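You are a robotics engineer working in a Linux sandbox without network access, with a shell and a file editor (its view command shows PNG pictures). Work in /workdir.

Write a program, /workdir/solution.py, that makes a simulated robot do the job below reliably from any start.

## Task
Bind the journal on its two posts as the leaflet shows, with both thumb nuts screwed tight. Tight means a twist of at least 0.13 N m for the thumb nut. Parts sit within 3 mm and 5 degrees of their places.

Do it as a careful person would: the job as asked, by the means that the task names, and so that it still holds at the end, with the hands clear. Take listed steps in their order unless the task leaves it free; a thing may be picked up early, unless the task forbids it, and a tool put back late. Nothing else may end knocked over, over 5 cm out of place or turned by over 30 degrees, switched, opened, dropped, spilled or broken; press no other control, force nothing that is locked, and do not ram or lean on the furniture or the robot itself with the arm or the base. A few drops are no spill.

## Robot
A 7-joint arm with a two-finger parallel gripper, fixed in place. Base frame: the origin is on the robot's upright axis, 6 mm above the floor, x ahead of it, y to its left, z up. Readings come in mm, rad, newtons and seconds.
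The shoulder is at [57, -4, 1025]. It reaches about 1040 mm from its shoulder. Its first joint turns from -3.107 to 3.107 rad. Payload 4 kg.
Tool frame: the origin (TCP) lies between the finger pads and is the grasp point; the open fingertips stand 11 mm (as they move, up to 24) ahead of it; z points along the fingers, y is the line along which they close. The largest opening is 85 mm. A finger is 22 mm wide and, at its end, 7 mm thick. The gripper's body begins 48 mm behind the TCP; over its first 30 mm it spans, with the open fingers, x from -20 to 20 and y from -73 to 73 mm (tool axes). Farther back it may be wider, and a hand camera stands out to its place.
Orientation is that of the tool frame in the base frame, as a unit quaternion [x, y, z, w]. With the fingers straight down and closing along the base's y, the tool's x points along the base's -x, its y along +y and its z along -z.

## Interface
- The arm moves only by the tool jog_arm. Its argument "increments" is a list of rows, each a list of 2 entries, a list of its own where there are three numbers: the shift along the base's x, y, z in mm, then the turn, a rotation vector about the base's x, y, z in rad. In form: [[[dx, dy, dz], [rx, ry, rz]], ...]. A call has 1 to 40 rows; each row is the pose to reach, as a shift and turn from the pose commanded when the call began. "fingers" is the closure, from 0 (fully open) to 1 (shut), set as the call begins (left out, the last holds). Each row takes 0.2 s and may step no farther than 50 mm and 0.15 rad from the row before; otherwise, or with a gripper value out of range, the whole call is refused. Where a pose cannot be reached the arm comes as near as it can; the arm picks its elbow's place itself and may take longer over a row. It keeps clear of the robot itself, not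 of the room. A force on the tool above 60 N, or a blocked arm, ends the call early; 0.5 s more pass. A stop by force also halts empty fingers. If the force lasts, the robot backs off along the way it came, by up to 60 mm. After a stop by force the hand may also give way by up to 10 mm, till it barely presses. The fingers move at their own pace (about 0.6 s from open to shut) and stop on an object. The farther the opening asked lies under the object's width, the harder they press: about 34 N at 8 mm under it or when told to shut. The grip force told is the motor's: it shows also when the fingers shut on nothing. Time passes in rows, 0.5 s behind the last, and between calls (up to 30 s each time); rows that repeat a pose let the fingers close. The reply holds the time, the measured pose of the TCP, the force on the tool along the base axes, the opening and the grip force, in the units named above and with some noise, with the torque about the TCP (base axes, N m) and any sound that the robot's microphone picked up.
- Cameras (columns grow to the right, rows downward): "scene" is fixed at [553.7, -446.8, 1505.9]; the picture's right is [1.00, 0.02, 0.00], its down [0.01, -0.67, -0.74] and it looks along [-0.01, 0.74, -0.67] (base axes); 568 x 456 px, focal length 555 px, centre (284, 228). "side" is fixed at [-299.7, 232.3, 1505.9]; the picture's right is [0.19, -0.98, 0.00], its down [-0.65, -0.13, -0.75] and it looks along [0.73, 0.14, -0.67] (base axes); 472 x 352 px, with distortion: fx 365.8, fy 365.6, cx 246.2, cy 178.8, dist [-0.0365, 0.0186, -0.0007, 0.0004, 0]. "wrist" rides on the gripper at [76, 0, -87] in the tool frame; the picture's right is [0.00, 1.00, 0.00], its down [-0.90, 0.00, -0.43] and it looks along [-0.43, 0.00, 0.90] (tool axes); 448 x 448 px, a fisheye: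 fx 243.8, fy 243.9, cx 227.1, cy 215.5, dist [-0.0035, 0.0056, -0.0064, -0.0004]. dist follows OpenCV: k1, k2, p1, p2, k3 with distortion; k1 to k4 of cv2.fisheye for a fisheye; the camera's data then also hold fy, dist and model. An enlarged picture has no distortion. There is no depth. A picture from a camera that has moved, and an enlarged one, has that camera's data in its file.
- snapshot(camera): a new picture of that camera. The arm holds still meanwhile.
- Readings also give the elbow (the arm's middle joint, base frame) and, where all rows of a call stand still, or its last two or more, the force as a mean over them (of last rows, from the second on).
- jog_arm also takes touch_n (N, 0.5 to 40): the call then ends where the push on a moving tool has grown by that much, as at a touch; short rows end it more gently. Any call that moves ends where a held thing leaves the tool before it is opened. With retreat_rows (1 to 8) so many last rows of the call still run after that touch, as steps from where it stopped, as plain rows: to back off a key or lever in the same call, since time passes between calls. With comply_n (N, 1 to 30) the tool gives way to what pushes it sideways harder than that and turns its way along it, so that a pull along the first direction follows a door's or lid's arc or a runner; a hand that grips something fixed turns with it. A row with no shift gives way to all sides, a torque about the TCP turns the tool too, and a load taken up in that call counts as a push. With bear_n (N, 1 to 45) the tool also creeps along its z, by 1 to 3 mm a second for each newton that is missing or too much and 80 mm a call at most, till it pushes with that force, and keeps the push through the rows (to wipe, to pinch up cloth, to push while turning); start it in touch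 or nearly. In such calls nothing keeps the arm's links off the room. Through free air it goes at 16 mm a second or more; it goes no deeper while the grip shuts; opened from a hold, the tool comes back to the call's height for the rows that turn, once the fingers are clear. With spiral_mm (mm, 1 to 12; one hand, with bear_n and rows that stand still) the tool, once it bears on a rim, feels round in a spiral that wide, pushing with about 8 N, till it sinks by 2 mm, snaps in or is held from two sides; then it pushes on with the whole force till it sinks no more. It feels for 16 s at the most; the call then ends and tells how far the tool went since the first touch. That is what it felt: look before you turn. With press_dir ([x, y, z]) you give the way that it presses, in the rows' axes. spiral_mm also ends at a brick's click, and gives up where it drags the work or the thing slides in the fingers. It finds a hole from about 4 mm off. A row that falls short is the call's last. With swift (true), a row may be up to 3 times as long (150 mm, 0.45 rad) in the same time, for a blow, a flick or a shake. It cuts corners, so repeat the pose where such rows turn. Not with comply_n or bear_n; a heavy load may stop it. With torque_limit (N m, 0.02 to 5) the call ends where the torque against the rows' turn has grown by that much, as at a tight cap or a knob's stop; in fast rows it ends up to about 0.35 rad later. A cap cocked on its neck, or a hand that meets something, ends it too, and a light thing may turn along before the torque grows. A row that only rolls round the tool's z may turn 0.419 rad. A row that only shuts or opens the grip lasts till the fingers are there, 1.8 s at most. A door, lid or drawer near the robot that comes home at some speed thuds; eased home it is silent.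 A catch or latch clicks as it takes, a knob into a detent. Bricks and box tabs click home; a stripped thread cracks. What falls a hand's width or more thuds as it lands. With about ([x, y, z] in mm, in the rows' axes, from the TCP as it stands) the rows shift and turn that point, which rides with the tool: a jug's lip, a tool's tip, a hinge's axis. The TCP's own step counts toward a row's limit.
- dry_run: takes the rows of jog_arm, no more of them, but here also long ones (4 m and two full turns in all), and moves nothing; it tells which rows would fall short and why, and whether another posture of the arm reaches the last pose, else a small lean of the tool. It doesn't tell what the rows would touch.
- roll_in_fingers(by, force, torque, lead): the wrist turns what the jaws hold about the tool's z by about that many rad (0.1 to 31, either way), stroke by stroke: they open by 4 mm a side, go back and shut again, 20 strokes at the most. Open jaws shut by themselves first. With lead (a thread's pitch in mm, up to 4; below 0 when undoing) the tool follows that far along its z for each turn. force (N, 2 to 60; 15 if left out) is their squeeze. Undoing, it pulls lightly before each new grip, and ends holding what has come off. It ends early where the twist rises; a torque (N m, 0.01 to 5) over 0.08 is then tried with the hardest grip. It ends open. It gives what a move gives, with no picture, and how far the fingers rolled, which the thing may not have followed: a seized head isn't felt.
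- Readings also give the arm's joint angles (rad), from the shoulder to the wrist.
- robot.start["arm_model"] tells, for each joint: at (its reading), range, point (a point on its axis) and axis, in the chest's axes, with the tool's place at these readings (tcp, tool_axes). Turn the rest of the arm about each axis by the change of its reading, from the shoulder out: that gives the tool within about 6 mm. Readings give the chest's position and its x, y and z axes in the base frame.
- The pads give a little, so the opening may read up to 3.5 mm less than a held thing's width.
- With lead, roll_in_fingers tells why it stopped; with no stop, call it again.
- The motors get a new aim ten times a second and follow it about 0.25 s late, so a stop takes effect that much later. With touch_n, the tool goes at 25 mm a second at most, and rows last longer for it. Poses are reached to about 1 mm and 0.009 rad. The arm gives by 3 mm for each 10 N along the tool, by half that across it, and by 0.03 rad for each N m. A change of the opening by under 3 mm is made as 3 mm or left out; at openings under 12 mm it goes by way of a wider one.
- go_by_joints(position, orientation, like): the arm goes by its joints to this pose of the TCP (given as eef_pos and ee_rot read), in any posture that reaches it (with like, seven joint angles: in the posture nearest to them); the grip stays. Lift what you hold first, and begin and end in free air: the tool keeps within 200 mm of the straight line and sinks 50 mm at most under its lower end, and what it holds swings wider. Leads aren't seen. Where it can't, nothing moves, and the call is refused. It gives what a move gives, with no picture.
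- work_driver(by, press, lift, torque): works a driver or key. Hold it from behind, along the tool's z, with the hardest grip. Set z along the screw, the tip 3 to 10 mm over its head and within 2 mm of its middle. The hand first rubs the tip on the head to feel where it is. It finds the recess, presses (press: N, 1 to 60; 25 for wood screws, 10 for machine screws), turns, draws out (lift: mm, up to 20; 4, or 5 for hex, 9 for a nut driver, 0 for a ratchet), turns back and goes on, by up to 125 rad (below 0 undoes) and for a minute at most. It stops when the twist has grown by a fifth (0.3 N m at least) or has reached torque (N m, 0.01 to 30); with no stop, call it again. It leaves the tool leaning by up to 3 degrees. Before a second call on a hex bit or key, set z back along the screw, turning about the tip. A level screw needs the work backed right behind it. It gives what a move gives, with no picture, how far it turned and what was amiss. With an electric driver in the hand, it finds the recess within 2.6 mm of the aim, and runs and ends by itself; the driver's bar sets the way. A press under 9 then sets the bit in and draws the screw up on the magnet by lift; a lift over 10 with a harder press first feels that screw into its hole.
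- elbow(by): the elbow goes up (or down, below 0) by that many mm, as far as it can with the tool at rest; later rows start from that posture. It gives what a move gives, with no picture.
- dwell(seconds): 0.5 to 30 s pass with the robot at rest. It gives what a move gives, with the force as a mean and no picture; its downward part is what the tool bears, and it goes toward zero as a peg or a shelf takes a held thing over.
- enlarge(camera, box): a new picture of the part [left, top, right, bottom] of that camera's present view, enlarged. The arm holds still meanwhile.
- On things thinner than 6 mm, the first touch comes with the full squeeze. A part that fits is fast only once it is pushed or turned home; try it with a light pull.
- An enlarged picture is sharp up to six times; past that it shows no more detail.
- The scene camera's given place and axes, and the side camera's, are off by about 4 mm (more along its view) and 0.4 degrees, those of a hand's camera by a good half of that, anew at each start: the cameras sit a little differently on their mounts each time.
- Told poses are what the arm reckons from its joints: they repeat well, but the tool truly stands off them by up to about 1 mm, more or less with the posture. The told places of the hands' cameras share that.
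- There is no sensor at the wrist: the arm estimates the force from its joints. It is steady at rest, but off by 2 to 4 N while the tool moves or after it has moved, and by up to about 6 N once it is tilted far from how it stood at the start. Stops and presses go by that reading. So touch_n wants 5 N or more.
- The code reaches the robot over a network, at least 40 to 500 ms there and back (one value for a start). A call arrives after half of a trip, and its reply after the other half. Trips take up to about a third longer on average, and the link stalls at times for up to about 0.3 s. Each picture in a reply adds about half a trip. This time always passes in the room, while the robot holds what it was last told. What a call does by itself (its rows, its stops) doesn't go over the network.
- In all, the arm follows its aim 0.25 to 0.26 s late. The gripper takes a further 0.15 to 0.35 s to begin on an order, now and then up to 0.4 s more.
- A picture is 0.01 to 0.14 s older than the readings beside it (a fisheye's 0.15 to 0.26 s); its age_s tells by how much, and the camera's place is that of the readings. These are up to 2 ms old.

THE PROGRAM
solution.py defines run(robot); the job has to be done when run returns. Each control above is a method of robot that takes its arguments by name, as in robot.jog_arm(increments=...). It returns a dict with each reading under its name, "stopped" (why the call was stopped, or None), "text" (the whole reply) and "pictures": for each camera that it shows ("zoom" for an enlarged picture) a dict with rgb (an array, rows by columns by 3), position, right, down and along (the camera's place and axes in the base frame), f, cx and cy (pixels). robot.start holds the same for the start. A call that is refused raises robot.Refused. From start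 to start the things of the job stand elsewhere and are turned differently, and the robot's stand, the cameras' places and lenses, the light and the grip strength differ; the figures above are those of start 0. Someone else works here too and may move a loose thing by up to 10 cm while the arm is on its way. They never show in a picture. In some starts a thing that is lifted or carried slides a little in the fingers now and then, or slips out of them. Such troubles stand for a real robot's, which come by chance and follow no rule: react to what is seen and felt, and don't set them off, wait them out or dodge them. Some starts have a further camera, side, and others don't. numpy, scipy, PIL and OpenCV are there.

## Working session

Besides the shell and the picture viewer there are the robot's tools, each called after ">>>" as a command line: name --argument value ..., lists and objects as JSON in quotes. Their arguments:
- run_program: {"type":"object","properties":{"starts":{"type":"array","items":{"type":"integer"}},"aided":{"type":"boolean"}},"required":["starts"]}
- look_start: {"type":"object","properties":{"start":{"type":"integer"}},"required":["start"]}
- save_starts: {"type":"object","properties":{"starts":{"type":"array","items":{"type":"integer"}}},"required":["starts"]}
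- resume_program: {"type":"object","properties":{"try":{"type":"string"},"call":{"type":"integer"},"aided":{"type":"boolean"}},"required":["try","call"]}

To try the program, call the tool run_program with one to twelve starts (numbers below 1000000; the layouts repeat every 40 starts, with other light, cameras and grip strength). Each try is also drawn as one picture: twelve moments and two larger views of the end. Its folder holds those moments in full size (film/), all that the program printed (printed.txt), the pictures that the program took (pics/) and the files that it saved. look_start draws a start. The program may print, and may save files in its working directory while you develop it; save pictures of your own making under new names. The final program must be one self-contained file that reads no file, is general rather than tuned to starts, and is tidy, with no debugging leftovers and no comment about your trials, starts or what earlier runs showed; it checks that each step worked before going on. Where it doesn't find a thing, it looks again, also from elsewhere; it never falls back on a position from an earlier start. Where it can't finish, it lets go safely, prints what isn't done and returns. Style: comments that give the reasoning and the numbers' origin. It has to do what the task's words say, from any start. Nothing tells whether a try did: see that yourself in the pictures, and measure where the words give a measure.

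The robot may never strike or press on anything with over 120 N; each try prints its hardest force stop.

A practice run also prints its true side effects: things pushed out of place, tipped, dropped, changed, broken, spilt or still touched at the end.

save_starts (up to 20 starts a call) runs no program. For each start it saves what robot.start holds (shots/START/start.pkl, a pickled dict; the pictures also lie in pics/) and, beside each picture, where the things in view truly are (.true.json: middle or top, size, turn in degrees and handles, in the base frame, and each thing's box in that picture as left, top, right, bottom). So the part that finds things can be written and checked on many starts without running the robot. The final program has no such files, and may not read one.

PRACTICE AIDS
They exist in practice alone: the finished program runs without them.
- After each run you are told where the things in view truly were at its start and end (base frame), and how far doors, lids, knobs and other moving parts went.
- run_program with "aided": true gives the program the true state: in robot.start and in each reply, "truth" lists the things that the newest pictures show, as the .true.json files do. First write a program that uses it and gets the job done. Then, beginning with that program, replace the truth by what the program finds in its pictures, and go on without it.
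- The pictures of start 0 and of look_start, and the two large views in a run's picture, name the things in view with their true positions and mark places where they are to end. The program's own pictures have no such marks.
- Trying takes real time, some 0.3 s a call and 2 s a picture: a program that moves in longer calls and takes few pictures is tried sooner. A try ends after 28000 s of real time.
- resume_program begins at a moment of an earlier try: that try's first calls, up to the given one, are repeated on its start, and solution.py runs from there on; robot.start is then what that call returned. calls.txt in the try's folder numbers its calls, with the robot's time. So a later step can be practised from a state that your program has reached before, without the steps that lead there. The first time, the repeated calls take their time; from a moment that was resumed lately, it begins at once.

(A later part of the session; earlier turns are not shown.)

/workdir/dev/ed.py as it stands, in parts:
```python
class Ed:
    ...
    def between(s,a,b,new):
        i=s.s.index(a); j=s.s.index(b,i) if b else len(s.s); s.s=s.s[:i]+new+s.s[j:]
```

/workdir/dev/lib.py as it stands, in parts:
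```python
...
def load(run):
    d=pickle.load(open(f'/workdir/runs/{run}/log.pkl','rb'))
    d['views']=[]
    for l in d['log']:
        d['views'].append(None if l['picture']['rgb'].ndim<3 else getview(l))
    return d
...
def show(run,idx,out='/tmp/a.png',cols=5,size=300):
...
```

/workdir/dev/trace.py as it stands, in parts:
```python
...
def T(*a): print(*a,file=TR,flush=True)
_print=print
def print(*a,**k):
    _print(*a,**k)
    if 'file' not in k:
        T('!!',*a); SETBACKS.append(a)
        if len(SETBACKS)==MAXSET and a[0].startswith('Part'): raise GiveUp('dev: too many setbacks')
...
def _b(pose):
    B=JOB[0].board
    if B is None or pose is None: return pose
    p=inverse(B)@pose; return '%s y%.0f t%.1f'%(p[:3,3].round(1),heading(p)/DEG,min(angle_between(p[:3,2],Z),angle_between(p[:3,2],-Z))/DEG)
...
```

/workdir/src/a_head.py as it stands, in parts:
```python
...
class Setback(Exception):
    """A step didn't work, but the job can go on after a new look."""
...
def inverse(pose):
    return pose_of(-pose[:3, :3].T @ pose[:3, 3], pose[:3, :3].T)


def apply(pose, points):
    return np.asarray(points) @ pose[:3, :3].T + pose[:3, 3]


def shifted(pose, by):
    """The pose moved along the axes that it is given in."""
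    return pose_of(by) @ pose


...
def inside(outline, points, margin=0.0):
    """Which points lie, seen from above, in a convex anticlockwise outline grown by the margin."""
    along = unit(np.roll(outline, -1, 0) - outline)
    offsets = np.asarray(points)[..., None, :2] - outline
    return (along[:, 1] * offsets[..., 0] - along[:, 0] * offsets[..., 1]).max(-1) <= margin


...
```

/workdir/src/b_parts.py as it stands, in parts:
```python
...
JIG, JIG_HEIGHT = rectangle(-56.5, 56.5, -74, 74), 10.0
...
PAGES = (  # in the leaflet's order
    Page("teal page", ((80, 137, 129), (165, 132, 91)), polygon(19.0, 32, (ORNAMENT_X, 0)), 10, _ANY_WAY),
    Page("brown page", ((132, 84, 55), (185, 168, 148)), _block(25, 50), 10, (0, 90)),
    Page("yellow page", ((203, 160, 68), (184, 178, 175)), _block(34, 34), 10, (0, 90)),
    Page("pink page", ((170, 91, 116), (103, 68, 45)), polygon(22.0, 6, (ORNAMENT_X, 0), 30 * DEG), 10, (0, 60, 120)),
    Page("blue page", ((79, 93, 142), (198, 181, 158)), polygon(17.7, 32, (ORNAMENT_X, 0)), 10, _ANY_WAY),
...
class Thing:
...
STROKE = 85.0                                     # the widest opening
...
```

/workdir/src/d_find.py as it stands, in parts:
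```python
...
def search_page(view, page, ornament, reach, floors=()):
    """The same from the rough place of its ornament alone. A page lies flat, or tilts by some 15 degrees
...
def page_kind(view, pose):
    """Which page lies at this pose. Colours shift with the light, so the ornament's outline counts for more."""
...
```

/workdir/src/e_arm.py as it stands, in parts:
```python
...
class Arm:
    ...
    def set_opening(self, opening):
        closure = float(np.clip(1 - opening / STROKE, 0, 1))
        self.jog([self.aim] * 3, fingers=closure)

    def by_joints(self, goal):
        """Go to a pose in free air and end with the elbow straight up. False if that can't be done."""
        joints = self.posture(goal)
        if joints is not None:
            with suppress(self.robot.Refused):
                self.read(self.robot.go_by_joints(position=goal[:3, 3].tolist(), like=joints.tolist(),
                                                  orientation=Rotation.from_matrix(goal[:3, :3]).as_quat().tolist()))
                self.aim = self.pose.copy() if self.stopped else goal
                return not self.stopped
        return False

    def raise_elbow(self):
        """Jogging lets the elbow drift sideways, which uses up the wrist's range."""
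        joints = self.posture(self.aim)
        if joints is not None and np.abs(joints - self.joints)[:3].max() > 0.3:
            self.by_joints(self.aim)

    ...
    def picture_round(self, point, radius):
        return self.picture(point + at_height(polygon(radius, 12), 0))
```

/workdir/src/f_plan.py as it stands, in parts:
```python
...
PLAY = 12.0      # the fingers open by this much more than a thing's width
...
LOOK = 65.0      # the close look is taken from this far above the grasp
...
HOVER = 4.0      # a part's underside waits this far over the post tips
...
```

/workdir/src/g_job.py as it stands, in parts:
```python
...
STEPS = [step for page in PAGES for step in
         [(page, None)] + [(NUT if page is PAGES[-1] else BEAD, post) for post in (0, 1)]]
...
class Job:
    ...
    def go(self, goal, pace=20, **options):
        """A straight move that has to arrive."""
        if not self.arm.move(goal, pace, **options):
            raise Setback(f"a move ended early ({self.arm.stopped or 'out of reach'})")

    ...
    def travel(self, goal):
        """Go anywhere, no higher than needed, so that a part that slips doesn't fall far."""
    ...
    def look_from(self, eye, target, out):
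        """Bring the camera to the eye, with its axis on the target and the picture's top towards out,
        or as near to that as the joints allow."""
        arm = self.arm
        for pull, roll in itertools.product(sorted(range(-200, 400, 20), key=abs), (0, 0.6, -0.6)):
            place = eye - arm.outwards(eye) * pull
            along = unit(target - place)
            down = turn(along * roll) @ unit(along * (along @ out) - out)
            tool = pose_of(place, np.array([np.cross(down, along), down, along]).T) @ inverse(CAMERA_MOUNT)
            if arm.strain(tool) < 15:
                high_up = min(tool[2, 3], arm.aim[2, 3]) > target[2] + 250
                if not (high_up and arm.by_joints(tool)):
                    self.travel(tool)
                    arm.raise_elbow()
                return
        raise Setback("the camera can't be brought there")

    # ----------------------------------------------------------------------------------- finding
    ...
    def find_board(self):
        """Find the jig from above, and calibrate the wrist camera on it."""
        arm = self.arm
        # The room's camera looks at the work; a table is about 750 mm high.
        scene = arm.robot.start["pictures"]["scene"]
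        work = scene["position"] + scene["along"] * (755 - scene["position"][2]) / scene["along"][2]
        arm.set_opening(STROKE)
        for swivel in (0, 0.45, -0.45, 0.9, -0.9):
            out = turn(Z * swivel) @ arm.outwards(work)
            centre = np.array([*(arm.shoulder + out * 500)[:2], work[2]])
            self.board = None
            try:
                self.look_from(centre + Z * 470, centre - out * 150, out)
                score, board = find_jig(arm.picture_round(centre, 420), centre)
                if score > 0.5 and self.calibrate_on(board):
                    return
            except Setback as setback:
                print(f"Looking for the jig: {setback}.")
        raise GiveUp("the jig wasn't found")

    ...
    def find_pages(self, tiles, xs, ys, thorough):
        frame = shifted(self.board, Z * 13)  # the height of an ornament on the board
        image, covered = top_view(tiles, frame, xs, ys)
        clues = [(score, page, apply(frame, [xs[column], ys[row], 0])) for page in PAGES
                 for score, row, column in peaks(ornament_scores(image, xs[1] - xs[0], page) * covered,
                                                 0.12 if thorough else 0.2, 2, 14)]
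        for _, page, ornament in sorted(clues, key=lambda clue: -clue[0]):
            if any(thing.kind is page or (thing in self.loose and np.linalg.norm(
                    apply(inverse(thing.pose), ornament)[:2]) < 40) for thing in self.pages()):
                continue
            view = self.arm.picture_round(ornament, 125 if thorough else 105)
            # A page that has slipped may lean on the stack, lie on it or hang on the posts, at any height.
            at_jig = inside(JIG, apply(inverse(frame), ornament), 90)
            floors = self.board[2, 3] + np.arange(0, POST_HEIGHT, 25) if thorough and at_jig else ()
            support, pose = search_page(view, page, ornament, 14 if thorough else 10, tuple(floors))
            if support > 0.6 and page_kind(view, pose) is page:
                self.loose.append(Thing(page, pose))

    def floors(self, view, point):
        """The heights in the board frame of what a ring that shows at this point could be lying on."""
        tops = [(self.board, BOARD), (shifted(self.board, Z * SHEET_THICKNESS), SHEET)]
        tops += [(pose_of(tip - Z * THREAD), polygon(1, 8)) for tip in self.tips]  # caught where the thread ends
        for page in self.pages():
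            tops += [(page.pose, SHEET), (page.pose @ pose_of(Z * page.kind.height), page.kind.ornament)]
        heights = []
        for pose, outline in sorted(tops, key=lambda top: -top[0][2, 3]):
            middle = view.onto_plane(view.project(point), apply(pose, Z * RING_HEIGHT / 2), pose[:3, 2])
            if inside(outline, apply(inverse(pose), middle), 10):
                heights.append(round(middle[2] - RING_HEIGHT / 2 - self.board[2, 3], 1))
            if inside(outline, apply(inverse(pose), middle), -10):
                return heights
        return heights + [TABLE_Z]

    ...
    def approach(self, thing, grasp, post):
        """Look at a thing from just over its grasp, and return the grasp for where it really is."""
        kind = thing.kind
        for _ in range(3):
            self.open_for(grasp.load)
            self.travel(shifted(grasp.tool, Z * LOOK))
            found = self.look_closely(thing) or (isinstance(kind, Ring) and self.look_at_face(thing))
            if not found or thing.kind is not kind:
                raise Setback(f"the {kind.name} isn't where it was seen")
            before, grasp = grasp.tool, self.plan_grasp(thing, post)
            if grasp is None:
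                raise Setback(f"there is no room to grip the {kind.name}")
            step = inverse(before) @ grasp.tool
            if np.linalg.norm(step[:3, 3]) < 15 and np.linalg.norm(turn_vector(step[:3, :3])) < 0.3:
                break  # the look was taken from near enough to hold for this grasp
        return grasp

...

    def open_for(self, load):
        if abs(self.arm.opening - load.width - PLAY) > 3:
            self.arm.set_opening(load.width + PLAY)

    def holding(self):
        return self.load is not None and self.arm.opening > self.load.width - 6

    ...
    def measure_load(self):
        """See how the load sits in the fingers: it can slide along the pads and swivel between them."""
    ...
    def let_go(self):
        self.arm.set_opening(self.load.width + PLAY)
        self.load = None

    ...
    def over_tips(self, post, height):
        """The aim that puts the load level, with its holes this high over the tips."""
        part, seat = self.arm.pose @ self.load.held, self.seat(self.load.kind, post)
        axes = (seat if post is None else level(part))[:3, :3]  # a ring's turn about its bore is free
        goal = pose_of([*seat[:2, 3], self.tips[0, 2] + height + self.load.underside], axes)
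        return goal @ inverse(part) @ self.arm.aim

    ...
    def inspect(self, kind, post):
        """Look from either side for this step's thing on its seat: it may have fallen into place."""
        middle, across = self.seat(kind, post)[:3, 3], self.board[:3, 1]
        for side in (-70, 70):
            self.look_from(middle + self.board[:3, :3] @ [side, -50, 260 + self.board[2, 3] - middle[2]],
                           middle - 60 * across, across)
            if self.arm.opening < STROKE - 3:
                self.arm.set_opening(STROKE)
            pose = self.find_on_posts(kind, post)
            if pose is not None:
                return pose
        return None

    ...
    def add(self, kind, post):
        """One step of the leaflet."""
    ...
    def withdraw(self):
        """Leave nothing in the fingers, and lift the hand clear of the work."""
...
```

```bash
cd /workdir && cut -c1-230 runs/026_start18/trace.txt | head -50; grep -c go_by runs/026_start18/calls.txt
```

```text
find_rings[c21 v15 6.5s] hints 
find_rings[c30 v23 1.1s] hints 
survey[c31 v23 9.4s] False 2 beads 2 nuts: front [-169.8  -74.1    3.5] y-2 t0.9 e0; nut [257.6 -48.9   5. ] y0 t0.1 e50; bead [198.6 -52.9   5. ] y-0 t0.0 e50; nut [260.1 175.8 -13. ] y-0 t0.1 e35; bead [ 245.5 -177.   -13. ] y-0
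find_rings[c36 v27 0.7s] hints 
find_rings[c43 v33 0.6s] hints 
survey[c44 v33 11.0s] True 2 beads 2 nuts: front [-169.8  -74.1    3.5] y-2 t0.9 e0; nut [257.6 -48.9   5. ] y0 t0.1 e50; bead [198.6 -52.9   5. ] y-0 t0.0 e50; nut [260.1 175.8 -13. ] y-0 t0.1 e35; bead [ 245.5 -177.   -13. ] y-0
take_stock[c44 v33 20.5s] 2 beads 2 nuts 6 pages
plan_grasp[c44 v33 0.3s] [-79.8 -74.6 118.9] y96 t66.7 held [11.81 -2.02 24.29] sk0.0 direct True
look_closely[c47 v34 0.8s] blue page [-59.6 -62.2 105.9] y-90 t66.7 e0 sup0.39 NOT THERE
!! Part 13: the blue page isn't where it was seen.
find_on_posts[c54 v35 0.0s] None sup0.35
find_on_posts[c59 v36 0.0s] None sup0.46
find_rings[c68 v44 1.0s] hints 
find_rings[c76 v51 0.5s] hints 
survey[c77 v51 3.1s] False 2 beads 2 nuts: nut [257.6 -48.8   5. ] y0 t0.1 e50; bead [198.5 -52.8   5. ] y-0 t0.0 e48; nut [260.1 176.1 -13. ] y-0 t0.2 e34; bead [ 245.4 -176.8  -13. ] y-0 t0.0 e49; front [-170.   -74.4    2.9] y-
find_rings[c83 v56 0.7s] hints 
find_rings[c88 v60 0.6s] hints 
survey[c89 v60 6.6s] True 2 beads 2 nuts: nut [257.6 -48.8   5. ] y0 t0.1 e50; bead [198.5 -52.8   5. ] y-0 t0.0 e48; nut [260.1 176.1 -13. ] y-0 t0.2 e34; bead [ 245.4 -176.8  -13. ] y-0 t0.0 e49; front [-170.   -74.4    2.9] y-2
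take_stock[c89 v60 9.7s] 2 beads 2 nuts 6 pages
plan_grasp[c89 v60 0.3s] [-79.2 -31.1  70.3] y105 t60.2 held [ 10.77 -13.47  24.43] sk0.0 direct True
look_closely[c93 v61 0.0s] blue page [-65.3 -30.6  42.6] y-1 t60.1 e0 sup0.39 
plan_grasp[c93 v61 0.2s] [-78.  -32.6  69.6] y104 t60.1 held [ 10.82 -13.43  24.44] sk0.0 direct True
measure_load[c98 v62 0.0s] [11.06 -8.68 26.74] sk2.0 sup0.80 part [-61.4 -28.3  74.9] y0 t62.1 F[-1.3 -2.5 -3.1]
pick[c98 v62 0.7s] open 35.1 q[-0.37  1.23 -0.56]
find_tips[c103 v64 0.1s] True [-36.44 -42.03 -36.86  42.53] sup0.82 
measure_load[c104 v65 0.0s] [10.99 -9.27 26.57] sk2.2 sup0.91 part [ 36.4 -18.4  95.3] y0 t0.3 F[-0.7 -0.8 -3.2]
measure_load[c106 v66 0.0s] [11.17 -8.73 26.62] sk2.8 sup0.90 part [-0.9  1.6 88.2] y1 t0.7 F[-0.7 -1.8 -2.8]
measure_load[c108 v67 0.0s] [11.13 -9.06 26.73] sk2.6 sup0.93 part [-1.5  0.4 88.2] y0 t0.0 F[-1.1 -1.  -2.9]
measure_load[c110 v68 0.0s] [11.15 -8.95 26.81] sk2.2 sup0.90 part [-0.6  0.  76.5] y0 t0.3 F[-0.5 -0.8 -2.6]
measure_load[c112 v69 0.0s] [11.64 -8.84 26.6 ] sk2.5 sup0.92 part [-1.3  0.7 69.9] y1 t4.4 F[-0.7 -2.2 -2.9]
measure_load[c114 v70 0.0s] [11.9  -9.01 26.17] sk2.5 sup0.84 part [-1.5  0.6 68.3] y0 t0.1 F[-1.5 -1.  -2.3]
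find_on_posts[c118 v71 0.0s] [-1.3  0.3 57.3] y1 t0.1 sup0.29
add[c118 v71 32.7s] ==== 13 blue page done at 672 s, wall 995
plan_grasp[c118 v71 0.1s] [198.5 -52.8  25.9] y75 t0.0 held [-0.    0.   20.89] sk0.0 direct True
look_closely[c121 v72 0.1s] spacer bead [198.7 -53.1   5. ] y-0 t0.1 e63 sup0.29 
plan_grasp[c121 v72 0.1s] [198.7 -53.   25.9] y45 t0.1 held [ 0.  -0.  20.9] sk0.0 direct True
look_closely[c123 v73 0.1s] spacer bead [198.9 -53.4   5. ] y-0 t0.1 e63 sup0.29 
plan_grasp[c123 v73 0.1s] [198.9 -53.4  25.9] y30 t0.1 held [ 0.  -0.  20.9] sk0.0 direct True
measure_load[c128 v74 0.0s] [-0.47  0.1  20.37] sk0.4 sup0.97 part [198.4 -53.9  35.2] y-0 t0.4 F[-1.2 -1.  -2.3]
pick[c128 v74 0.7s] open 17.6 q[-0.36  1.65 -0.93]
find_tips[c130 v75 0.0s] True [-37.02 -40.9 ] sup0.93 
measure_load[c131 v76 0.0s] [-0.01  0.88 20.84] sk1.1 sup0.98 part [ -73.3 -102.1   96.8] y30 t0.8 F[-1.  -1.4 -3.4]
measure_load[c133 v77 0.0s] [-0.61  0.48 20.51] sk0.8 sup0.97 part [-37.1 -41.1  89.7] y30 t0.6 F[-1.6 -1.7 -2.3]
measure_load[c135 v78 0.0s] [-0.3   0.29 20.47] sk0.8 sup0.94 part [-36.9 -40.6  79.3] y30 t0.1 F[-1.2 -1.3 -2.3]
  call 136 jog_arm {'touch_n': 6} eef_pos: [391.7, 333.1, 850.1] | contact_force: [-0.1, -2.1, -2.7] | moment: [0.53, -0.12, -0.02] | opening: 17.6 | stopped in row 6: TOUCH
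measure_load[c137 v79 0.0s] [-0.04  0.39 20.33] sk0.9 sup0.79 part [-36.9 -40.3  76.4] y30 t0.4 F[-0.1 -2.1 -2.7]
find_tips[c138 v80 0.0s] True [-36.62 -41.  ] sup0.86 off [  0.14   0.65 -10.  ]
measure_load[c140 v81 0.0s] [-0.08  0.47 20.05] sk1.0 sup0.90 part [-36.5 -41.5  71.5] y30 t0.3 F[-0.4 -1.2 -3. ]
find_on_posts[c144 v82 0.0s] [-36.4 -40.6  63.1] y0 t0.3 sup0.88
add[c144 v82 1.2s] ==== 14 spacer bead done at 702 s, wall 1088
17
```

View /workdir/runs/026_start18/film.png

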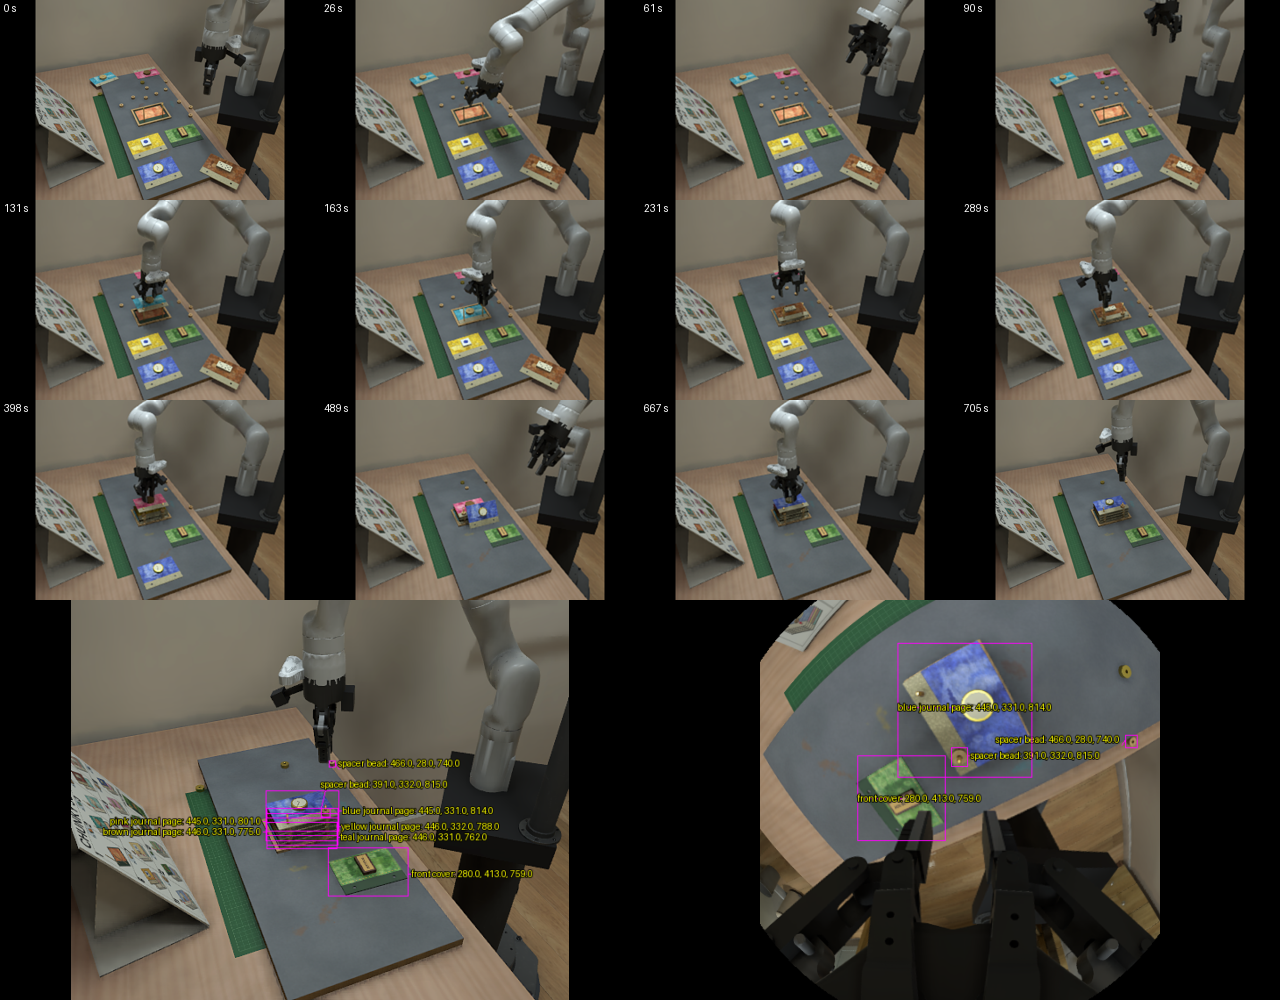

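```bash
cd /workdir && python3 - <<'EOF'
from dev.lib import *
d=load('026_start18')
I=[i for i,l in enumerate(d['log']) if l['tag'].endswith(('find_pages',)) or i in (34,61,62)]
for i in I: print(i,d['log'][i]['tag'],sorted([(round(f[1],2),len(f[0])) for f in d['log'][i]['fits']])[-3:])
show('026_start18',I,cols=4,size=320)
EOF
```

```text
4 survey/find_pages [(0.41, 198), (0.41, 198), (0.47, 198)]
5 survey/find_pages [(0.9, 218), (0.9, 218), (0.9, 218)]
6 survey/find_pages [(0.26, 198), (0.28, 198), (0.29, 198)]
32 survey/find_pages [(0.59, 100), (0.59, 104), (0.6, 104)]
33 survey/find_pages [(0.61, 68), (0.62, 61), (0.62, 118)]
34 pick/look_closely [(0.39, 117), (0.43, 107), (0.45, 131)]
49 survey/find_pages [(0.39, 198), (0.43, 198), (0.44, 198)]
50 survey/find_pages [(0.9, 218), (0.9, 218), (0.9, 218)]
51 survey/find_pages [(0.28, 198), (0.29, 198), (0.3, 198)]
56 survey/find_pages [(0.82, 175), (0.83, 175), (0.83, 175)]
61 pick/look_closely [(0.39, 52), (0.53, 32), (0.82, 184)]
62 pick/measure_load [(0.8, 120)]
```

View /tmp/a.png

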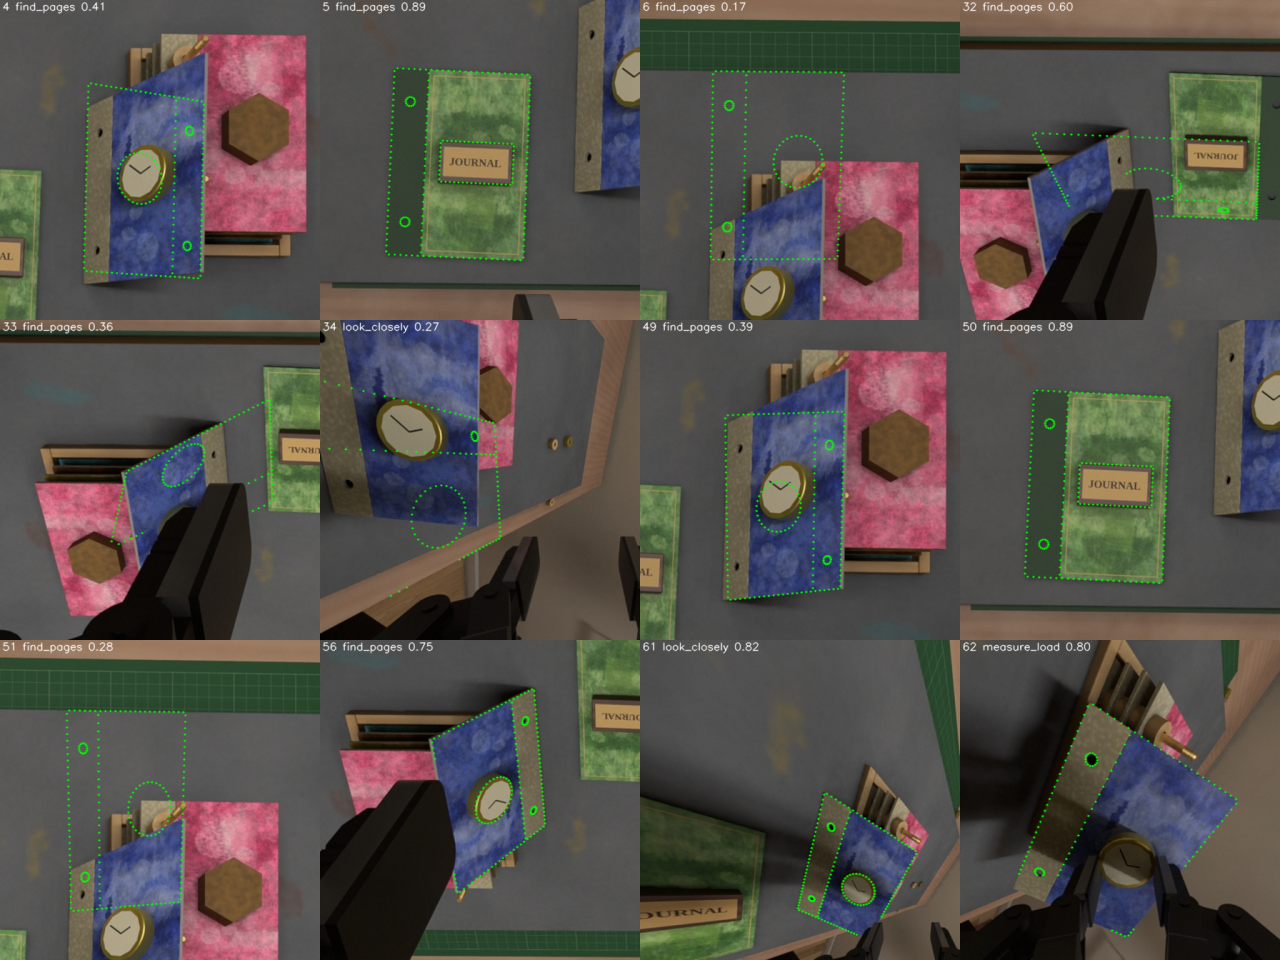

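```bash
cd /workdir && python3 - <<'EOF'
from dev.ed import Ed
with Ed('src/g_job.py') as e:
    e.between('''            view = self.arm.picture_round(ornament, 125 if thorough''','''    def floors(self, view, point):''','''            view = self.arm.picture_round(ornament, 125 if thorough else 105)
            (support, pose), enough = search_page(view, page, ornament, 10), 0.6
            if support < enough and inside(JIG, apply(inverse(frame), ornament), 90):
                # A page that has slipped may lean on the stack, lie on it or hang on the posts, at any
                # height. With that much freedom, a wrong pose can reach a support of 0.6.
                floors = [self.board[2, 3] + height for height in (0, 25, 50, 75)]
                (support, pose), enough = search_page(view, page, ornament, 14, floors), 0.68
            if support > enough and page_kind(view, pose) is page:
                self.loose.append(Thing(page, pose))

''')
    e.rep('''                    arm.raise_elbow()
                return
''','''                    arm.raise_elbow()
                arm.open_to(STROKE)
                return
''')
    e.rep('''        arm.set_opening(STROKE)
        for swivel''','''        for swivel''')
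    e.rep('''            if self.arm.opening < STROKE - 3:
                self.arm.set_opening(STROKE)
''','')
    e.between('    def open_for(self, load):','    def holding(self):','')
    e.rep('''            self.open_for(grasp.load)
            self.travel(shifted(grasp.tool, Z * LOOK))''','''            self.arm.open_to(grasp.load.width + PLAY)
            self.travel(shifted(grasp.tool, Z * LOOK))''')
    e.rep('''        self.open_for(grasp.load)
''','''        arm.open_to(grasp.load.width + PLAY)
''')
    e.rep('''or as near to that as the joints allow."""''','''or as near to that as the joints allow. The fingers open, so that they hide little."""''')
with Ed('src/e_arm.py') as e:
    e.rep('''    def by_joints(self, goal):''','''    def open_to(self, opening):
        if abs(self.opening - opening) > 3:  # the gripper leaves out smaller changes
            self.set_opening(opening)

    def by_joints(self, goal):''')
EOF
cat > dev/e10.py <<'EOF'


# ---- experiment: let a page go beside or over the posts, as a slip would, and go on
import random as _rnd
MAXTIME=1500; MAXSET=12
_lu=Job.line_up; DROPS=[]
def line_up(s,post):
    if post is None and len(DROPS)<3:
        r=_rnd.Random(int(s.board[0,3]*7)+len(DROPS)); DROPS.append(1)
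        a,d=r.uniform(0,6.28),r.uniform(5,90)
        s.measure_load(); s.go(shifted(s.over_tips(post,HOVER+4),[d*np.cos(a),d*np.sin(a),0]),15)
        T('DROP at',_b(s.arm.pose@s.load.held)); s.let_go(); raise Setback('dev drop')
    return _lu(s,post)
Job.line_up=line_up
def _run(robot):
    job=Job(robot)
    try:
        job.find_board()
        k=PAGES[int(job.board[1,3])%6]; rest=list(STEPS); rest.remove((k,None)); STEPS[:]=[(k,None)]+rest
        job.add(k,None)
    except GiveUp as r: _print('gave up',r)
    job.withdraw()
EOF
./build.sh dev/trace.py && python3 dev/mock.py | tail -3 && ./build.sh dev/trace.py dev/e10.py
```

```text
1868 solution.py
The journal is bound and both nuts are tight.
1036.4000000000003 [('teal', 6), ('brown', 19), ('yellow', 32), ('pink', 45), ('blue', 58), ('front', 71), ('spacer', 37), ('spacer', 37), ('spacer', 50), ('spacer', 24), ('spacer', 50), ('spacer', 11), ('spacer', 63), ('spacer', 11), ('spacer', 24), ('spacer', 63), ('thumb', 76), ('thumb', 76)]
1890 solution.py
```

>>> run_program --starts '[19,22,14,0,1,3,4,8]'

```text
start 19: the program ran to its end; ended at 105 s after 63 calls; force stops 0; side effects: none; picture: runs/027_start19/film.png
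truly, at the start (base frame, mm): teal journal page middle [592.0, -348.0, 765.0], turned -71.0 degrees; spacer bead middle [346.0, 55.0, 764.0], turned -167.0 degrees; spacer bead middle [316.0, -65.0, 764.0], turned 100.0 degrees; brown journal page middle [316.0, 378.0, 764.0], turned 159.0 degrees; spacer bead middle [280.0, 28.0, 746.0], turned -51.0 degrees; spacer bead middle [327.0, 18.0, 764.0], turned 6.0 degrees; yellow journal page middle [523.0, 171.0, 765.0], turned -86.0 degrees; spacer bead middle [335.0, -29.0, 764.0], turned -79.0 degrees; spacer bead middle [442.0, -185.0, 764.0], turned -91.0 degrees; pink journal page middle [387.0, -305.0, 765.0], turned -91.0 degrees; spacer bead middle [491.0, -106.0, 764.0], turned 92.0 degrees; spacer bead middle [655.0, -221.0, 746.0], turned 82.0 degrees; blue journal page middle [518.0, 301.0, 765.0], turned -87.0 degrees; spacer bead middle [527.0, -225.0, 764.0], turned 123.0 degrees; spacer bead middle [504.0, -138.0, 764.0], turned 110.0 degrees; front cover middle [342.0, 147.0, 765.0], turned 102.0 degrees
truly, at the end (base frame, mm): teal journal page middle [592.0, -348.0, 765.0], turned -71.0 degrees; spacer bead middle [346.0, 55.0, 764.0], turned -167.0 degrees; spacer bead middle [316.0, -65.0, 764.0], turned 100.0 degrees; brown journal page middle [316.0, 378.0, 764.0], turned 159.0 degrees; spacer bead middle [280.0, 28.0, 746.0], turned -51.0 degrees; spacer bead middle [327.0, 18.0, 764.0], turned 6.0 degrees; yellow journal page middle [523.0, 171.0, 765.0], turned -86.0 degrees; spacer bead middle [335.0, -29.0, 764.0], turned -79.0 degrees; spacer bead middle [442.0, -185.0, 764.0], turned -91.0 degrees; pink journal page middle [387.0, -305.0, 765.0], turned -91.0 degrees; spacer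 bead middle [491.0, -106.0, 764.0], turned 92.0 degrees; spacer bead middle [655.0, -221.0, 746.0], turned 82.0 degrees; blue journal page middle [518.0, 301.0, 765.0], turned -87.0 degrees; spacer bead middle [527.0, -225.0, 764.0], turned 123.0 degrees; spacer bead middle [504.0, -138.0, 764.0], turned 110.0 degrees; front cover middle [443.0, -4.0, 805.0], turned -91.0 degrees
Part 1: dev drop.

start 22: the program ran to its end; ended at 329 s after 239 calls; force stops 0; side effects: none; picture: runs/027_start22/film.png
truly, at the start (base frame, mm): teal journal page middle [513.0, -376.0, 761.0], turned -90.0 degrees; spacer bead middle [283.0, 0.0, 741.0], turned 158.0 degrees; spacer bead middle [264.0, -322.0, 741.0], turned 175.0 degrees; brown journal page middle [390.0, 272.0, 761.0], turned 154.0 degrees; spacer bead middle [308.0, -156.0, 759.0], turned 157.0 degrees; spacer bead middle [445.0, -242.0, 759.0], turned 80.0 degrees; yellow journal page middle [537.0, 93.0, 761.0], turned -91.0 degrees; spacer bead middle [268.0, -265.0, 741.0], turned -105.0 degrees; spacer bead middle [316.0, -113.0, 759.0], turned 99.0 degrees; pink journal page middle [380.0, -373.0, 761.0], turned -7.0 degrees; spacer bead middle [481.0, -179.0, 759.0], turned 87.0 degrees; spacer bead middle [354.0, -30.0, 759.0], turned -32.0 degrees; blue journal page middle [543.0, 223.0, 761.0], turned -92.0 degrees; spacer bead middle [312.0, -61.0, 759.0], turned -97.0 degrees; spacer bead middle [551.0, -183.0, 759.0], turned 87.0 degrees; front cover middle [383.0, 101.0, 760.0], turned -95.0 degrees
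truly, at the end (base frame, mm): teal journal page middle [452.0, -73.0, 764.0], turned -93.0 degrees; spacer bead middle [283.0, 0.0, 741.0], turned 158.0 degrees; spacer bead middle [264.0, -322.0, 741.0], turned 175.0 degrees; brown journal page middle [390.0, 272.0, 761.0], turned 154.0 degrees; spacer bead middle [308.0, -156.0, 759.0], turned 157.0 degrees; spacer bead middle [445.0, -242.0, 759.0], turned 80.0 degrees; yellow journal page middle [537.0, 93.0, 761.0], turned -91.0 degrees; spacer bead middle [268.0, -265.0, 741.0], turned -105.0 degrees; spacer bead middle [316.0, -113.0, 759.0], turned 99.0 degrees; pink journal page middle [380.0, -373.0, 761.0], turned -7.0 degrees; spacer bead middle [481.0, -179.0, 759.0], turned 87.0 degrees; spacer bead middle [354.0, -30.0, 759.0], turned -32.0 degrees; blue journal page middle [543.0, 223.0, 761.0], turned -92.0 degrees; spacer bead middle [312.0, -61.0, 759.0], turned -97.0 degrees; spacer bead middle [551.0, -183.0, 759.0], turned 87.0 degrees; front cover middle [383.0, 101.0, 760.0], turned -95.0 degrees
Part 1: dev drop.
Part 1: dev drop.
Part 1: dev drop.

start 14: the program ran to its end; ended at 110 s after 69 calls; force stops 0; side effects: none; picture: runs/027_start14/film.png
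truly, at the start (base frame, mm): teal journal page middle [533.0, -458.0, 764.0], turned 96.0 degrees; spacer bead middle [362.0, -288.0, 763.0], turned 73.0 degrees; spacer bead middle [315.0, -282.0, 763.0], turned -13.0 degrees; brown journal page middle [347.0, 230.0, 764.0], turned 180.0 degrees; spacer bead middle [426.0, -332.0, 763.0], turned -85.0 degrees; spacer bead middle [349.0, -250.0, 763.0], turned -22.0 degrees; yellow journal page middle [548.0, 41.0, 764.0], turned -90.0 degrees; spacer bead middle [414.0, -299.0, 763.0], turned 176.0 degrees; spacer bead middle [366.0, -131.0, 763.0], turned 83.0 degrees; pink journal page middle [375.0, -423.0, 764.0], turned -95.0 degrees; spacer bead middle [495.0, -232.0, 763.0], turned 88.0 degrees; spacer bead middle [330.0, -188.0, 763.0], turned -6.0 degrees; blue journal page middle [553.0, 171.0, 764.0], turned -91.0 degrees; spacer bead middle [337.0, -343.0, 763.0], turned 143.0 degrees; spacer bead middle [565.0, -235.0, 763.0], turned 88.0 degrees; front cover middle [370.0, 55.0, 764.0], turned 113.0 degrees
truly, at the end (base frame, mm): teal journal page middle [533.0, -458.0, 764.0], turned 96.0 degrees; spacer bead middle [362.0, -288.0, 763.0], turned 73.0 degrees; spacer bead middle [315.0, -282.0, 763.0], turned -13.0 degrees; brown journal page middle [404.0, -186.0, 773.0], turned -93.0 degrees; spacer bead middle [426.0, -332.0, 763.0], turned -85.0 degrees; spacer bead middle [349.0, -250.0, 763.0], turned -22.0 degrees; yellow journal page middle [548.0, 41.0, 764.0], turned -90.0 degrees; spacer bead middle [414.0, -299.0, 763.0], turned 176.0 degrees; spacer bead middle [366.0, -131.0, 763.0], turned 83.0 degrees; pink journal page middle [375.0, -423.0, 764.0], turned -95.0 degrees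; spacer bead middle [495.0, -232.0, 763.0], turned 88.0 degrees; spacer bead middle [330.0, -188.0, 763.0], turned -6.0 degrees; blue journal page middle [553.0, 171.0, 764.0], turned -91.0 degrees; spacer bead middle [337.0, -343.0, 763.0], turned 143.0 degrees; spacer bead middle [565.0, -235.0, 763.0], turned 88.0 degrees; front cover middle [370.0, 55.0, 764.0], turned 113.0 degrees
Part 1: dev drop.

start 0: the program ran to its end; ended at 487 s after 355 calls; force stops 0; side effects: none; picture: runs/027_start0/film.png
truly, at the start (base frame, mm): teal journal page middle [853.0, 231.0, 759.0], turned -144.0 degrees; spacer bead middle [419.0, 275.0, 757.0], turned 178.0 degrees; spacer bead middle [417.0, 185.0, 743.0], turned -164.0 degrees; brown journal page middle [157.0, 499.0, 759.0], turned -70.0 degrees; spacer bead middle [483.0, 214.0, 757.0], turned -166.0 degrees; spacer bead middle [654.0, 256.0, 757.0], turned 48.0 degrees; yellow journal page middle [443.0, 510.0, 759.0], turned -39.0 degrees; spacer bead middle [616.0, 131.0, 757.0], turned -8.0 degrees; spacer bead middle [640.0, 169.0, 757.0], turned 19.0 degrees; pink journal page middle [698.0, 87.0, 759.0], turned -44.0 degrees; spacer bead middle [565.0, 429.0, 757.0], turned -34.0 degrees; spacer bead middle [402.0, 226.0, 743.0], turned -41.0 degrees; blue journal page middle [345.0, 595.0, 759.0], turned -40.0 degrees; spacer bead middle [686.0, 193.0, 757.0], turned 94.0 degrees; spacer bead middle [670.0, 352.0, 757.0], turned 139.0 degrees; front cover middle [324.0, 352.0, 758.0], turned -151.0 degrees
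truly, at the end (base frame, mm): teal journal page middle [853.0, 231.0, 759.0], turned -144.0 degrees; spacer bead middle [419.0, 275.0, 757.0], turned 178.0 degrees; spacer bead middle [417.0, 185.0, 743.0], turned -164.0 degrees; brown journal page middle [157.0, 499.0, 759.0], turned -70.0 degrees; spacer bead middle [483.0, 214.0, 757.0], turned -166.0 degrees; spacer bead middle [654.0, 256.0, 757.0], turned 48.0 degrees; yellow journal page middle [443.0, 510.0, 759.0], turned -39.0 degrees; spacer bead middle [616.0, 131.0, 757.0], turned -8.0 degrees; spacer bead middle [640.0, 169.0, 757.0], turned 19.0 degrees; pink journal page middle [698.0, 87.0, 759.0], turned -44.0 degrees; spacer bead middle [565.0, 429.0, 757.0], turned -34.0 degrees; spacer bead middle [403.0, 225.0, 743.0], turned -41.0 degrees; blue journal page middle [521.0, 340.0, 762.0], turned -41.0 degrees; spacer bead middle [686.0, 193.0, 757.0], turned 94.0 degrees; spacer bead middle [670.0, 352.0, 757.0], turned 139.0 degrees; front cover middle [324.0, 352.0, 758.0], turned -151.0 degrees
Part 1: dev drop.
Part 1: dev drop.
Part 1: dev drop.

start 1: the program ran to its end; ended at 649 s after 545 calls; force stops 0; side effects: none; picture: runs/027_start1/film.png
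truly, at the start (base frame, mm): teal journal page middle [771.0, 243.0, 752.0], turned -54.0 degrees; spacer bead middle [315.0, 400.0, 755.0], turned -162.0 degrees; spacer bead middle [219.0, 410.0, 737.0], turned 16.0 degrees; brown journal page middle [102.0, 597.0, 756.0], turned -23.0 degrees; spacer bead middle [460.0, 332.0, 755.0], turned -41.0 degrees; spacer bead middle [453.0, 231.0, 755.0], turned 20.0 degrees; yellow journal page middle [354.0, 629.0, 756.0], turned -42.0 degrees; spacer bead middle [699.0, 404.0, 755.0], turned 107.0 degrees; spacer bead middle [546.0, 325.0, 755.0], turned 127.0 degrees; pink journal page middle [624.0, 150.0, 756.0], turned 136.0 degrees; spacer bead middle [524.0, 409.0, 755.0], turned 136.0 degrees; spacer bead middle [274.0, 390.0, 755.0], turned -38.0 degrees; blue journal page middle [260.0, 719.0, 756.0], turned -43.0 degrees; spacer bead middle [423.0, 307.0, 755.0], turned 103.0 degrees; spacer bead middle [517.0, 366.0, 755.0], turned -134.0 degrees; front cover middle [248.0, 518.0, 756.0], turned -46.0 degrees
truly, at the end (base frame, mm): teal journal page middle [423.0, 457.0, 759.0], turned -44.0 degrees; spacer bead middle [315.0, 400.0, 755.0], turned -162.0 degrees; spacer bead middle [219.0, 410.0, 737.0], turned 16.0 degrees; brown journal page middle [102.0, 597.0, 756.0], turned -23.0 degrees; spacer bead middle [460.0, 332.0, 755.0], turned -41.0 degrees; spacer bead middle [453.0, 231.0, 755.0], turned 20.0 degrees; yellow journal page middle [354.0, 629.0, 756.0], turned -42.0 degrees; spacer bead middle [699.0, 404.0, 755.0], turned 107.0 degrees; spacer bead middle [546.0, 325.0, 755.0], turned 127.0 degrees; pink journal page middle [624.0, 150.0, 756.0], turned 136.0 degrees; spacer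 bead middle [524.0, 409.0, 755.0], turned 136.0 degrees; spacer bead middle [274.0, 390.0, 755.0], turned -38.0 degrees; blue journal page middle [260.0, 719.0, 756.0], turned -43.0 degrees; spacer bead middle [423.0, 307.0, 755.0], turned 103.0 degrees; spacer bead middle [517.0, 366.0, 755.0], turned -134.0 degrees; front cover middle [248.0, 518.0, 756.0], turned -46.0 degrees
Part 1: dev drop.
Part 1: dev drop.
Part 1: the teal page isn't in the fingers as planned.
Part 1: a move ended early (out of reach).
Part 1: dev drop.

start 3: the program ran to its end; ended at 847 s after 577 calls; force stops 0; side effects: none; picture: runs/027_start3/film.png
truly, at the start (base frame, mm): teal journal page middle [712.0, 245.0, 757.0], turned -32.0 degrees; spacer bead middle [273.0, 419.0, 755.0], turned 9.0 degrees; spacer bead middle [393.0, 268.0, 755.0], turned -149.0 degrees; brown journal page middle [42.0, 640.0, 757.0], turned 130.0 degrees; spacer bead middle [359.0, 233.0, 737.0], turned -56.0 degrees; spacer bead middle [509.0, 236.0, 755.0], turned 20.0 degrees; yellow journal page middle [329.0, 641.0, 757.0], turned -46.0 degrees; spacer bead middle [577.0, 315.0, 755.0], turned 24.0 degrees; spacer bead middle [250.0, 445.0, 755.0], turned 58.0 degrees; pink journal page middle [577.0, 106.0, 754.0], turned -146.0 degrees; spacer bead middle [481.0, 408.0, 755.0], turned 132.0 degrees; spacer bead middle [644.0, 361.0, 755.0], turned 87.0 degrees; blue journal page middle [242.0, 738.0, 757.0], turned -47.0 degrees; spacer bead middle [475.0, 335.0, 755.0], turned -51.0 degrees; spacer bead middle [534.0, 455.0, 755.0], turned 132.0 degrees; front cover middle [171.0, 516.0, 756.0], turned -133.0 degrees
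truly, at the end (base frame, mm): teal journal page middle [387.0, 428.0, 765.0], turned -47.0 degrees; spacer bead middle [273.0, 419.0, 755.0], turned 9.0 degrees; spacer bead middle [393.0, 268.0, 755.0], turned -149.0 degrees; brown journal page middle [42.0, 640.0, 757.0], turned 130.0 degrees; spacer bead middle [359.0, 233.0, 737.0], turned -56.0 degrees; spacer bead middle [509.0, 236.0, 755.0], turned 20.0 degrees; yellow journal page middle [329.0, 641.0, 757.0], turned -46.0 degrees; spacer bead middle [577.0, 315.0, 755.0], turned 24.0 degrees; spacer bead middle [250.0, 445.0, 755.0], turned 58.0 degrees; pink journal page middle [577.0, 106.0, 754.0], turned -146.0 degrees; spacer bead middle [481.0, 408.0, 755.0], turned 132.0 degrees; spacer bead middle [644.0, 361.0, 755.0], turned 87.0 degrees; blue journal page middle [242.0, 738.0, 757.0], turned -47.0 degrees; spacer bead middle [475.0, 335.0, 755.0], turned -51.0 degrees; spacer bead middle [534.0, 455.0, 755.0], turned 132.0 degrees; front cover middle [171.0, 516.0, 756.0], turned -133.0 degrees
Part 1: dev drop.
Part 1: dev drop.
Part 1: dev drop.

start 4: the program ran to its end; ended at 91 s after 70 calls; force stops 0; side effects: none; picture: runs/027_start4/film.png
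truly, at the start (base frame, mm): teal journal page middle [772.0, 206.0, 759.0], turned 139.0 degrees; spacer bead middle [656.0, 232.0, 757.0], turned 30.0 degrees; spacer bead middle [534.0, 128.0, 757.0], turned 115.0 degrees; brown journal page middle [226.0, 524.0, 759.0], turned 58.0 degrees; spacer bead middle [369.0, 286.0, 739.0], turned 159.0 degrees; spacer bead middle [546.0, 92.0, 739.0], turned 110.0 degrees; yellow journal page middle [444.0, 571.0, 759.0], turned -46.0 degrees; spacer bead middle [489.0, 206.0, 757.0], turned 20.0 degrees; spacer bead middle [595.0, 179.0, 757.0], turned 16.0 degrees; pink journal page middle [694.0, 40.0, 757.0], turned -29.0 degrees; spacer bead middle [607.0, 319.0, 757.0], turned -44.0 degrees; spacer bead middle [516.0, 249.0, 757.0], turned 175.0 degrees; blue journal page middle [357.0, 667.0, 759.0], turned -47.0 degrees; spacer bead middle [438.0, 289.0, 757.0], turned -124.0 degrees; spacer bead middle [651.0, 387.0, 757.0], turned 132.0 degrees; front cover middle [346.0, 432.0, 758.0], turned 119.0 degrees
truly, at the end (base frame, mm): teal journal page middle [772.0, 206.0, 759.0], turned 139.0 degrees; spacer bead middle [656.0, 232.0, 757.0], turned 30.0 degrees; spacer bead middle [534.0, 128.0, 757.0], turned 115.0 degrees; brown journal page middle [226.0, 524.0, 759.0], turned 58.0 degrees; spacer bead middle [369.0, 286.0, 739.0], turned 159.0 degrees; spacer bead middle [546.0, 92.0, 739.0], turned 110.0 degrees; yellow journal page middle [444.0, 571.0, 759.0], turned -46.0 degrees; spacer bead middle [489.0, 206.0, 757.0], turned 20.0 degrees; spacer bead middle [595.0, 179.0, 757.0], turned 16.0 degrees; pink journal page middle [533.0, 406.0, 786.0], turned -43.0 degrees; spacer bead middle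 [607.0, 319.0, 757.0], turned -44.0 degrees; spacer bead middle [516.0, 249.0, 757.0], turned 175.0 degrees; blue journal page middle [357.0, 667.0, 759.0], turned -47.0 degrees; spacer bead middle [438.0, 289.0, 757.0], turned -124.0 degrees; spacer bead middle [651.0, 387.0, 757.0], turned 132.0 degrees; front cover middle [346.0, 432.0, 758.0], turned 119.0 degrees
Part 1: dev drop.

start 8: the program ran to its end; ended at 304 s after 252 calls; force stops 0; side effects: none; picture: runs/027_start8/film.png
truly, at the start (base frame, mm): teal journal page middle [608.0, -305.0, 759.0], turned -32.0 degrees; spacer bead middle [277.0, 75.0, 740.0], turned -57.0 degrees; spacer bead middle [387.0, -57.0, 758.0], turned 31.0 degrees; brown journal page middle [328.0, 412.0, 759.0], turned 53.0 degrees; spacer bead middle [493.0, -160.0, 758.0], turned 145.0 degrees; spacer bead middle [318.0, -26.0, 758.0], turned 101.0 degrees; yellow journal page middle [532.0, 234.0, 759.0], turned -83.0 degrees; spacer bead middle [345.0, -122.0, 758.0], turned -94.0 degrees; spacer bead middle [611.0, -157.0, 758.0], turned 120.0 degrees; pink journal page middle [400.0, -280.0, 759.0], turned -52.0 degrees; spacer bead middle [486.0, -54.0, 758.0], turned 64.0 degrees; spacer bead middle [482.0, -107.0, 758.0], turned 35.0 degrees; blue journal page middle [520.0, 363.0, 759.0], turned -84.0 degrees; spacer bead middle [306.0, -74.0, 740.0], turned 136.0 degrees; spacer bead middle [583.0, -38.0, 758.0], turned 95.0 degrees; front cover middle [322.0, 209.0, 759.0], turned 176.0 degrees
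truly, at the end (base frame, mm): teal journal page middle [608.0, -305.0, 759.0], turned -32.0 degrees; spacer bead middle [277.0, 75.0, 740.0], turned -57.0 degrees; spacer bead middle [387.0, -57.0, 758.0], turned 31.0 degrees; brown journal page middle [328.0, 412.0, 759.0], turned 53.0 degrees; spacer bead middle [493.0, -160.0, 758.0], turned 145.0 degrees; spacer bead middle [318.0, -26.0, 758.0], turned 101.0 degrees; yellow journal page middle [532.0, 234.0, 759.0], turned -83.0 degrees; spacer bead middle [345.0, -122.0, 758.0], turned -94.0 degrees; spacer bead middle [611.0, -157.0, 758.0], turned 120.0 degrees; pink journal page middle [400.0, -280.0, 759.0], turned -52.0 degrees; spacer bead middle [486.0, -54.0, 758.0], turned 64.0 degrees; spacer bead middle [482.0, -107.0, 758.0], turned 35.0 degrees; blue journal page middle [445.0, 30.0, 767.0], turned -86.0 degrees; spacer bead middle [306.0, -74.0, 740.0], turned 136.0 degrees; spacer bead middle [583.0, -38.0, 758.0], turned 95.0 degrees; front cover middle [322.0, 209.0, 759.0], turned 176.0 degrees
Part 1: dev drop.
Part 1: dev drop.
Part 1: dev drop.
```

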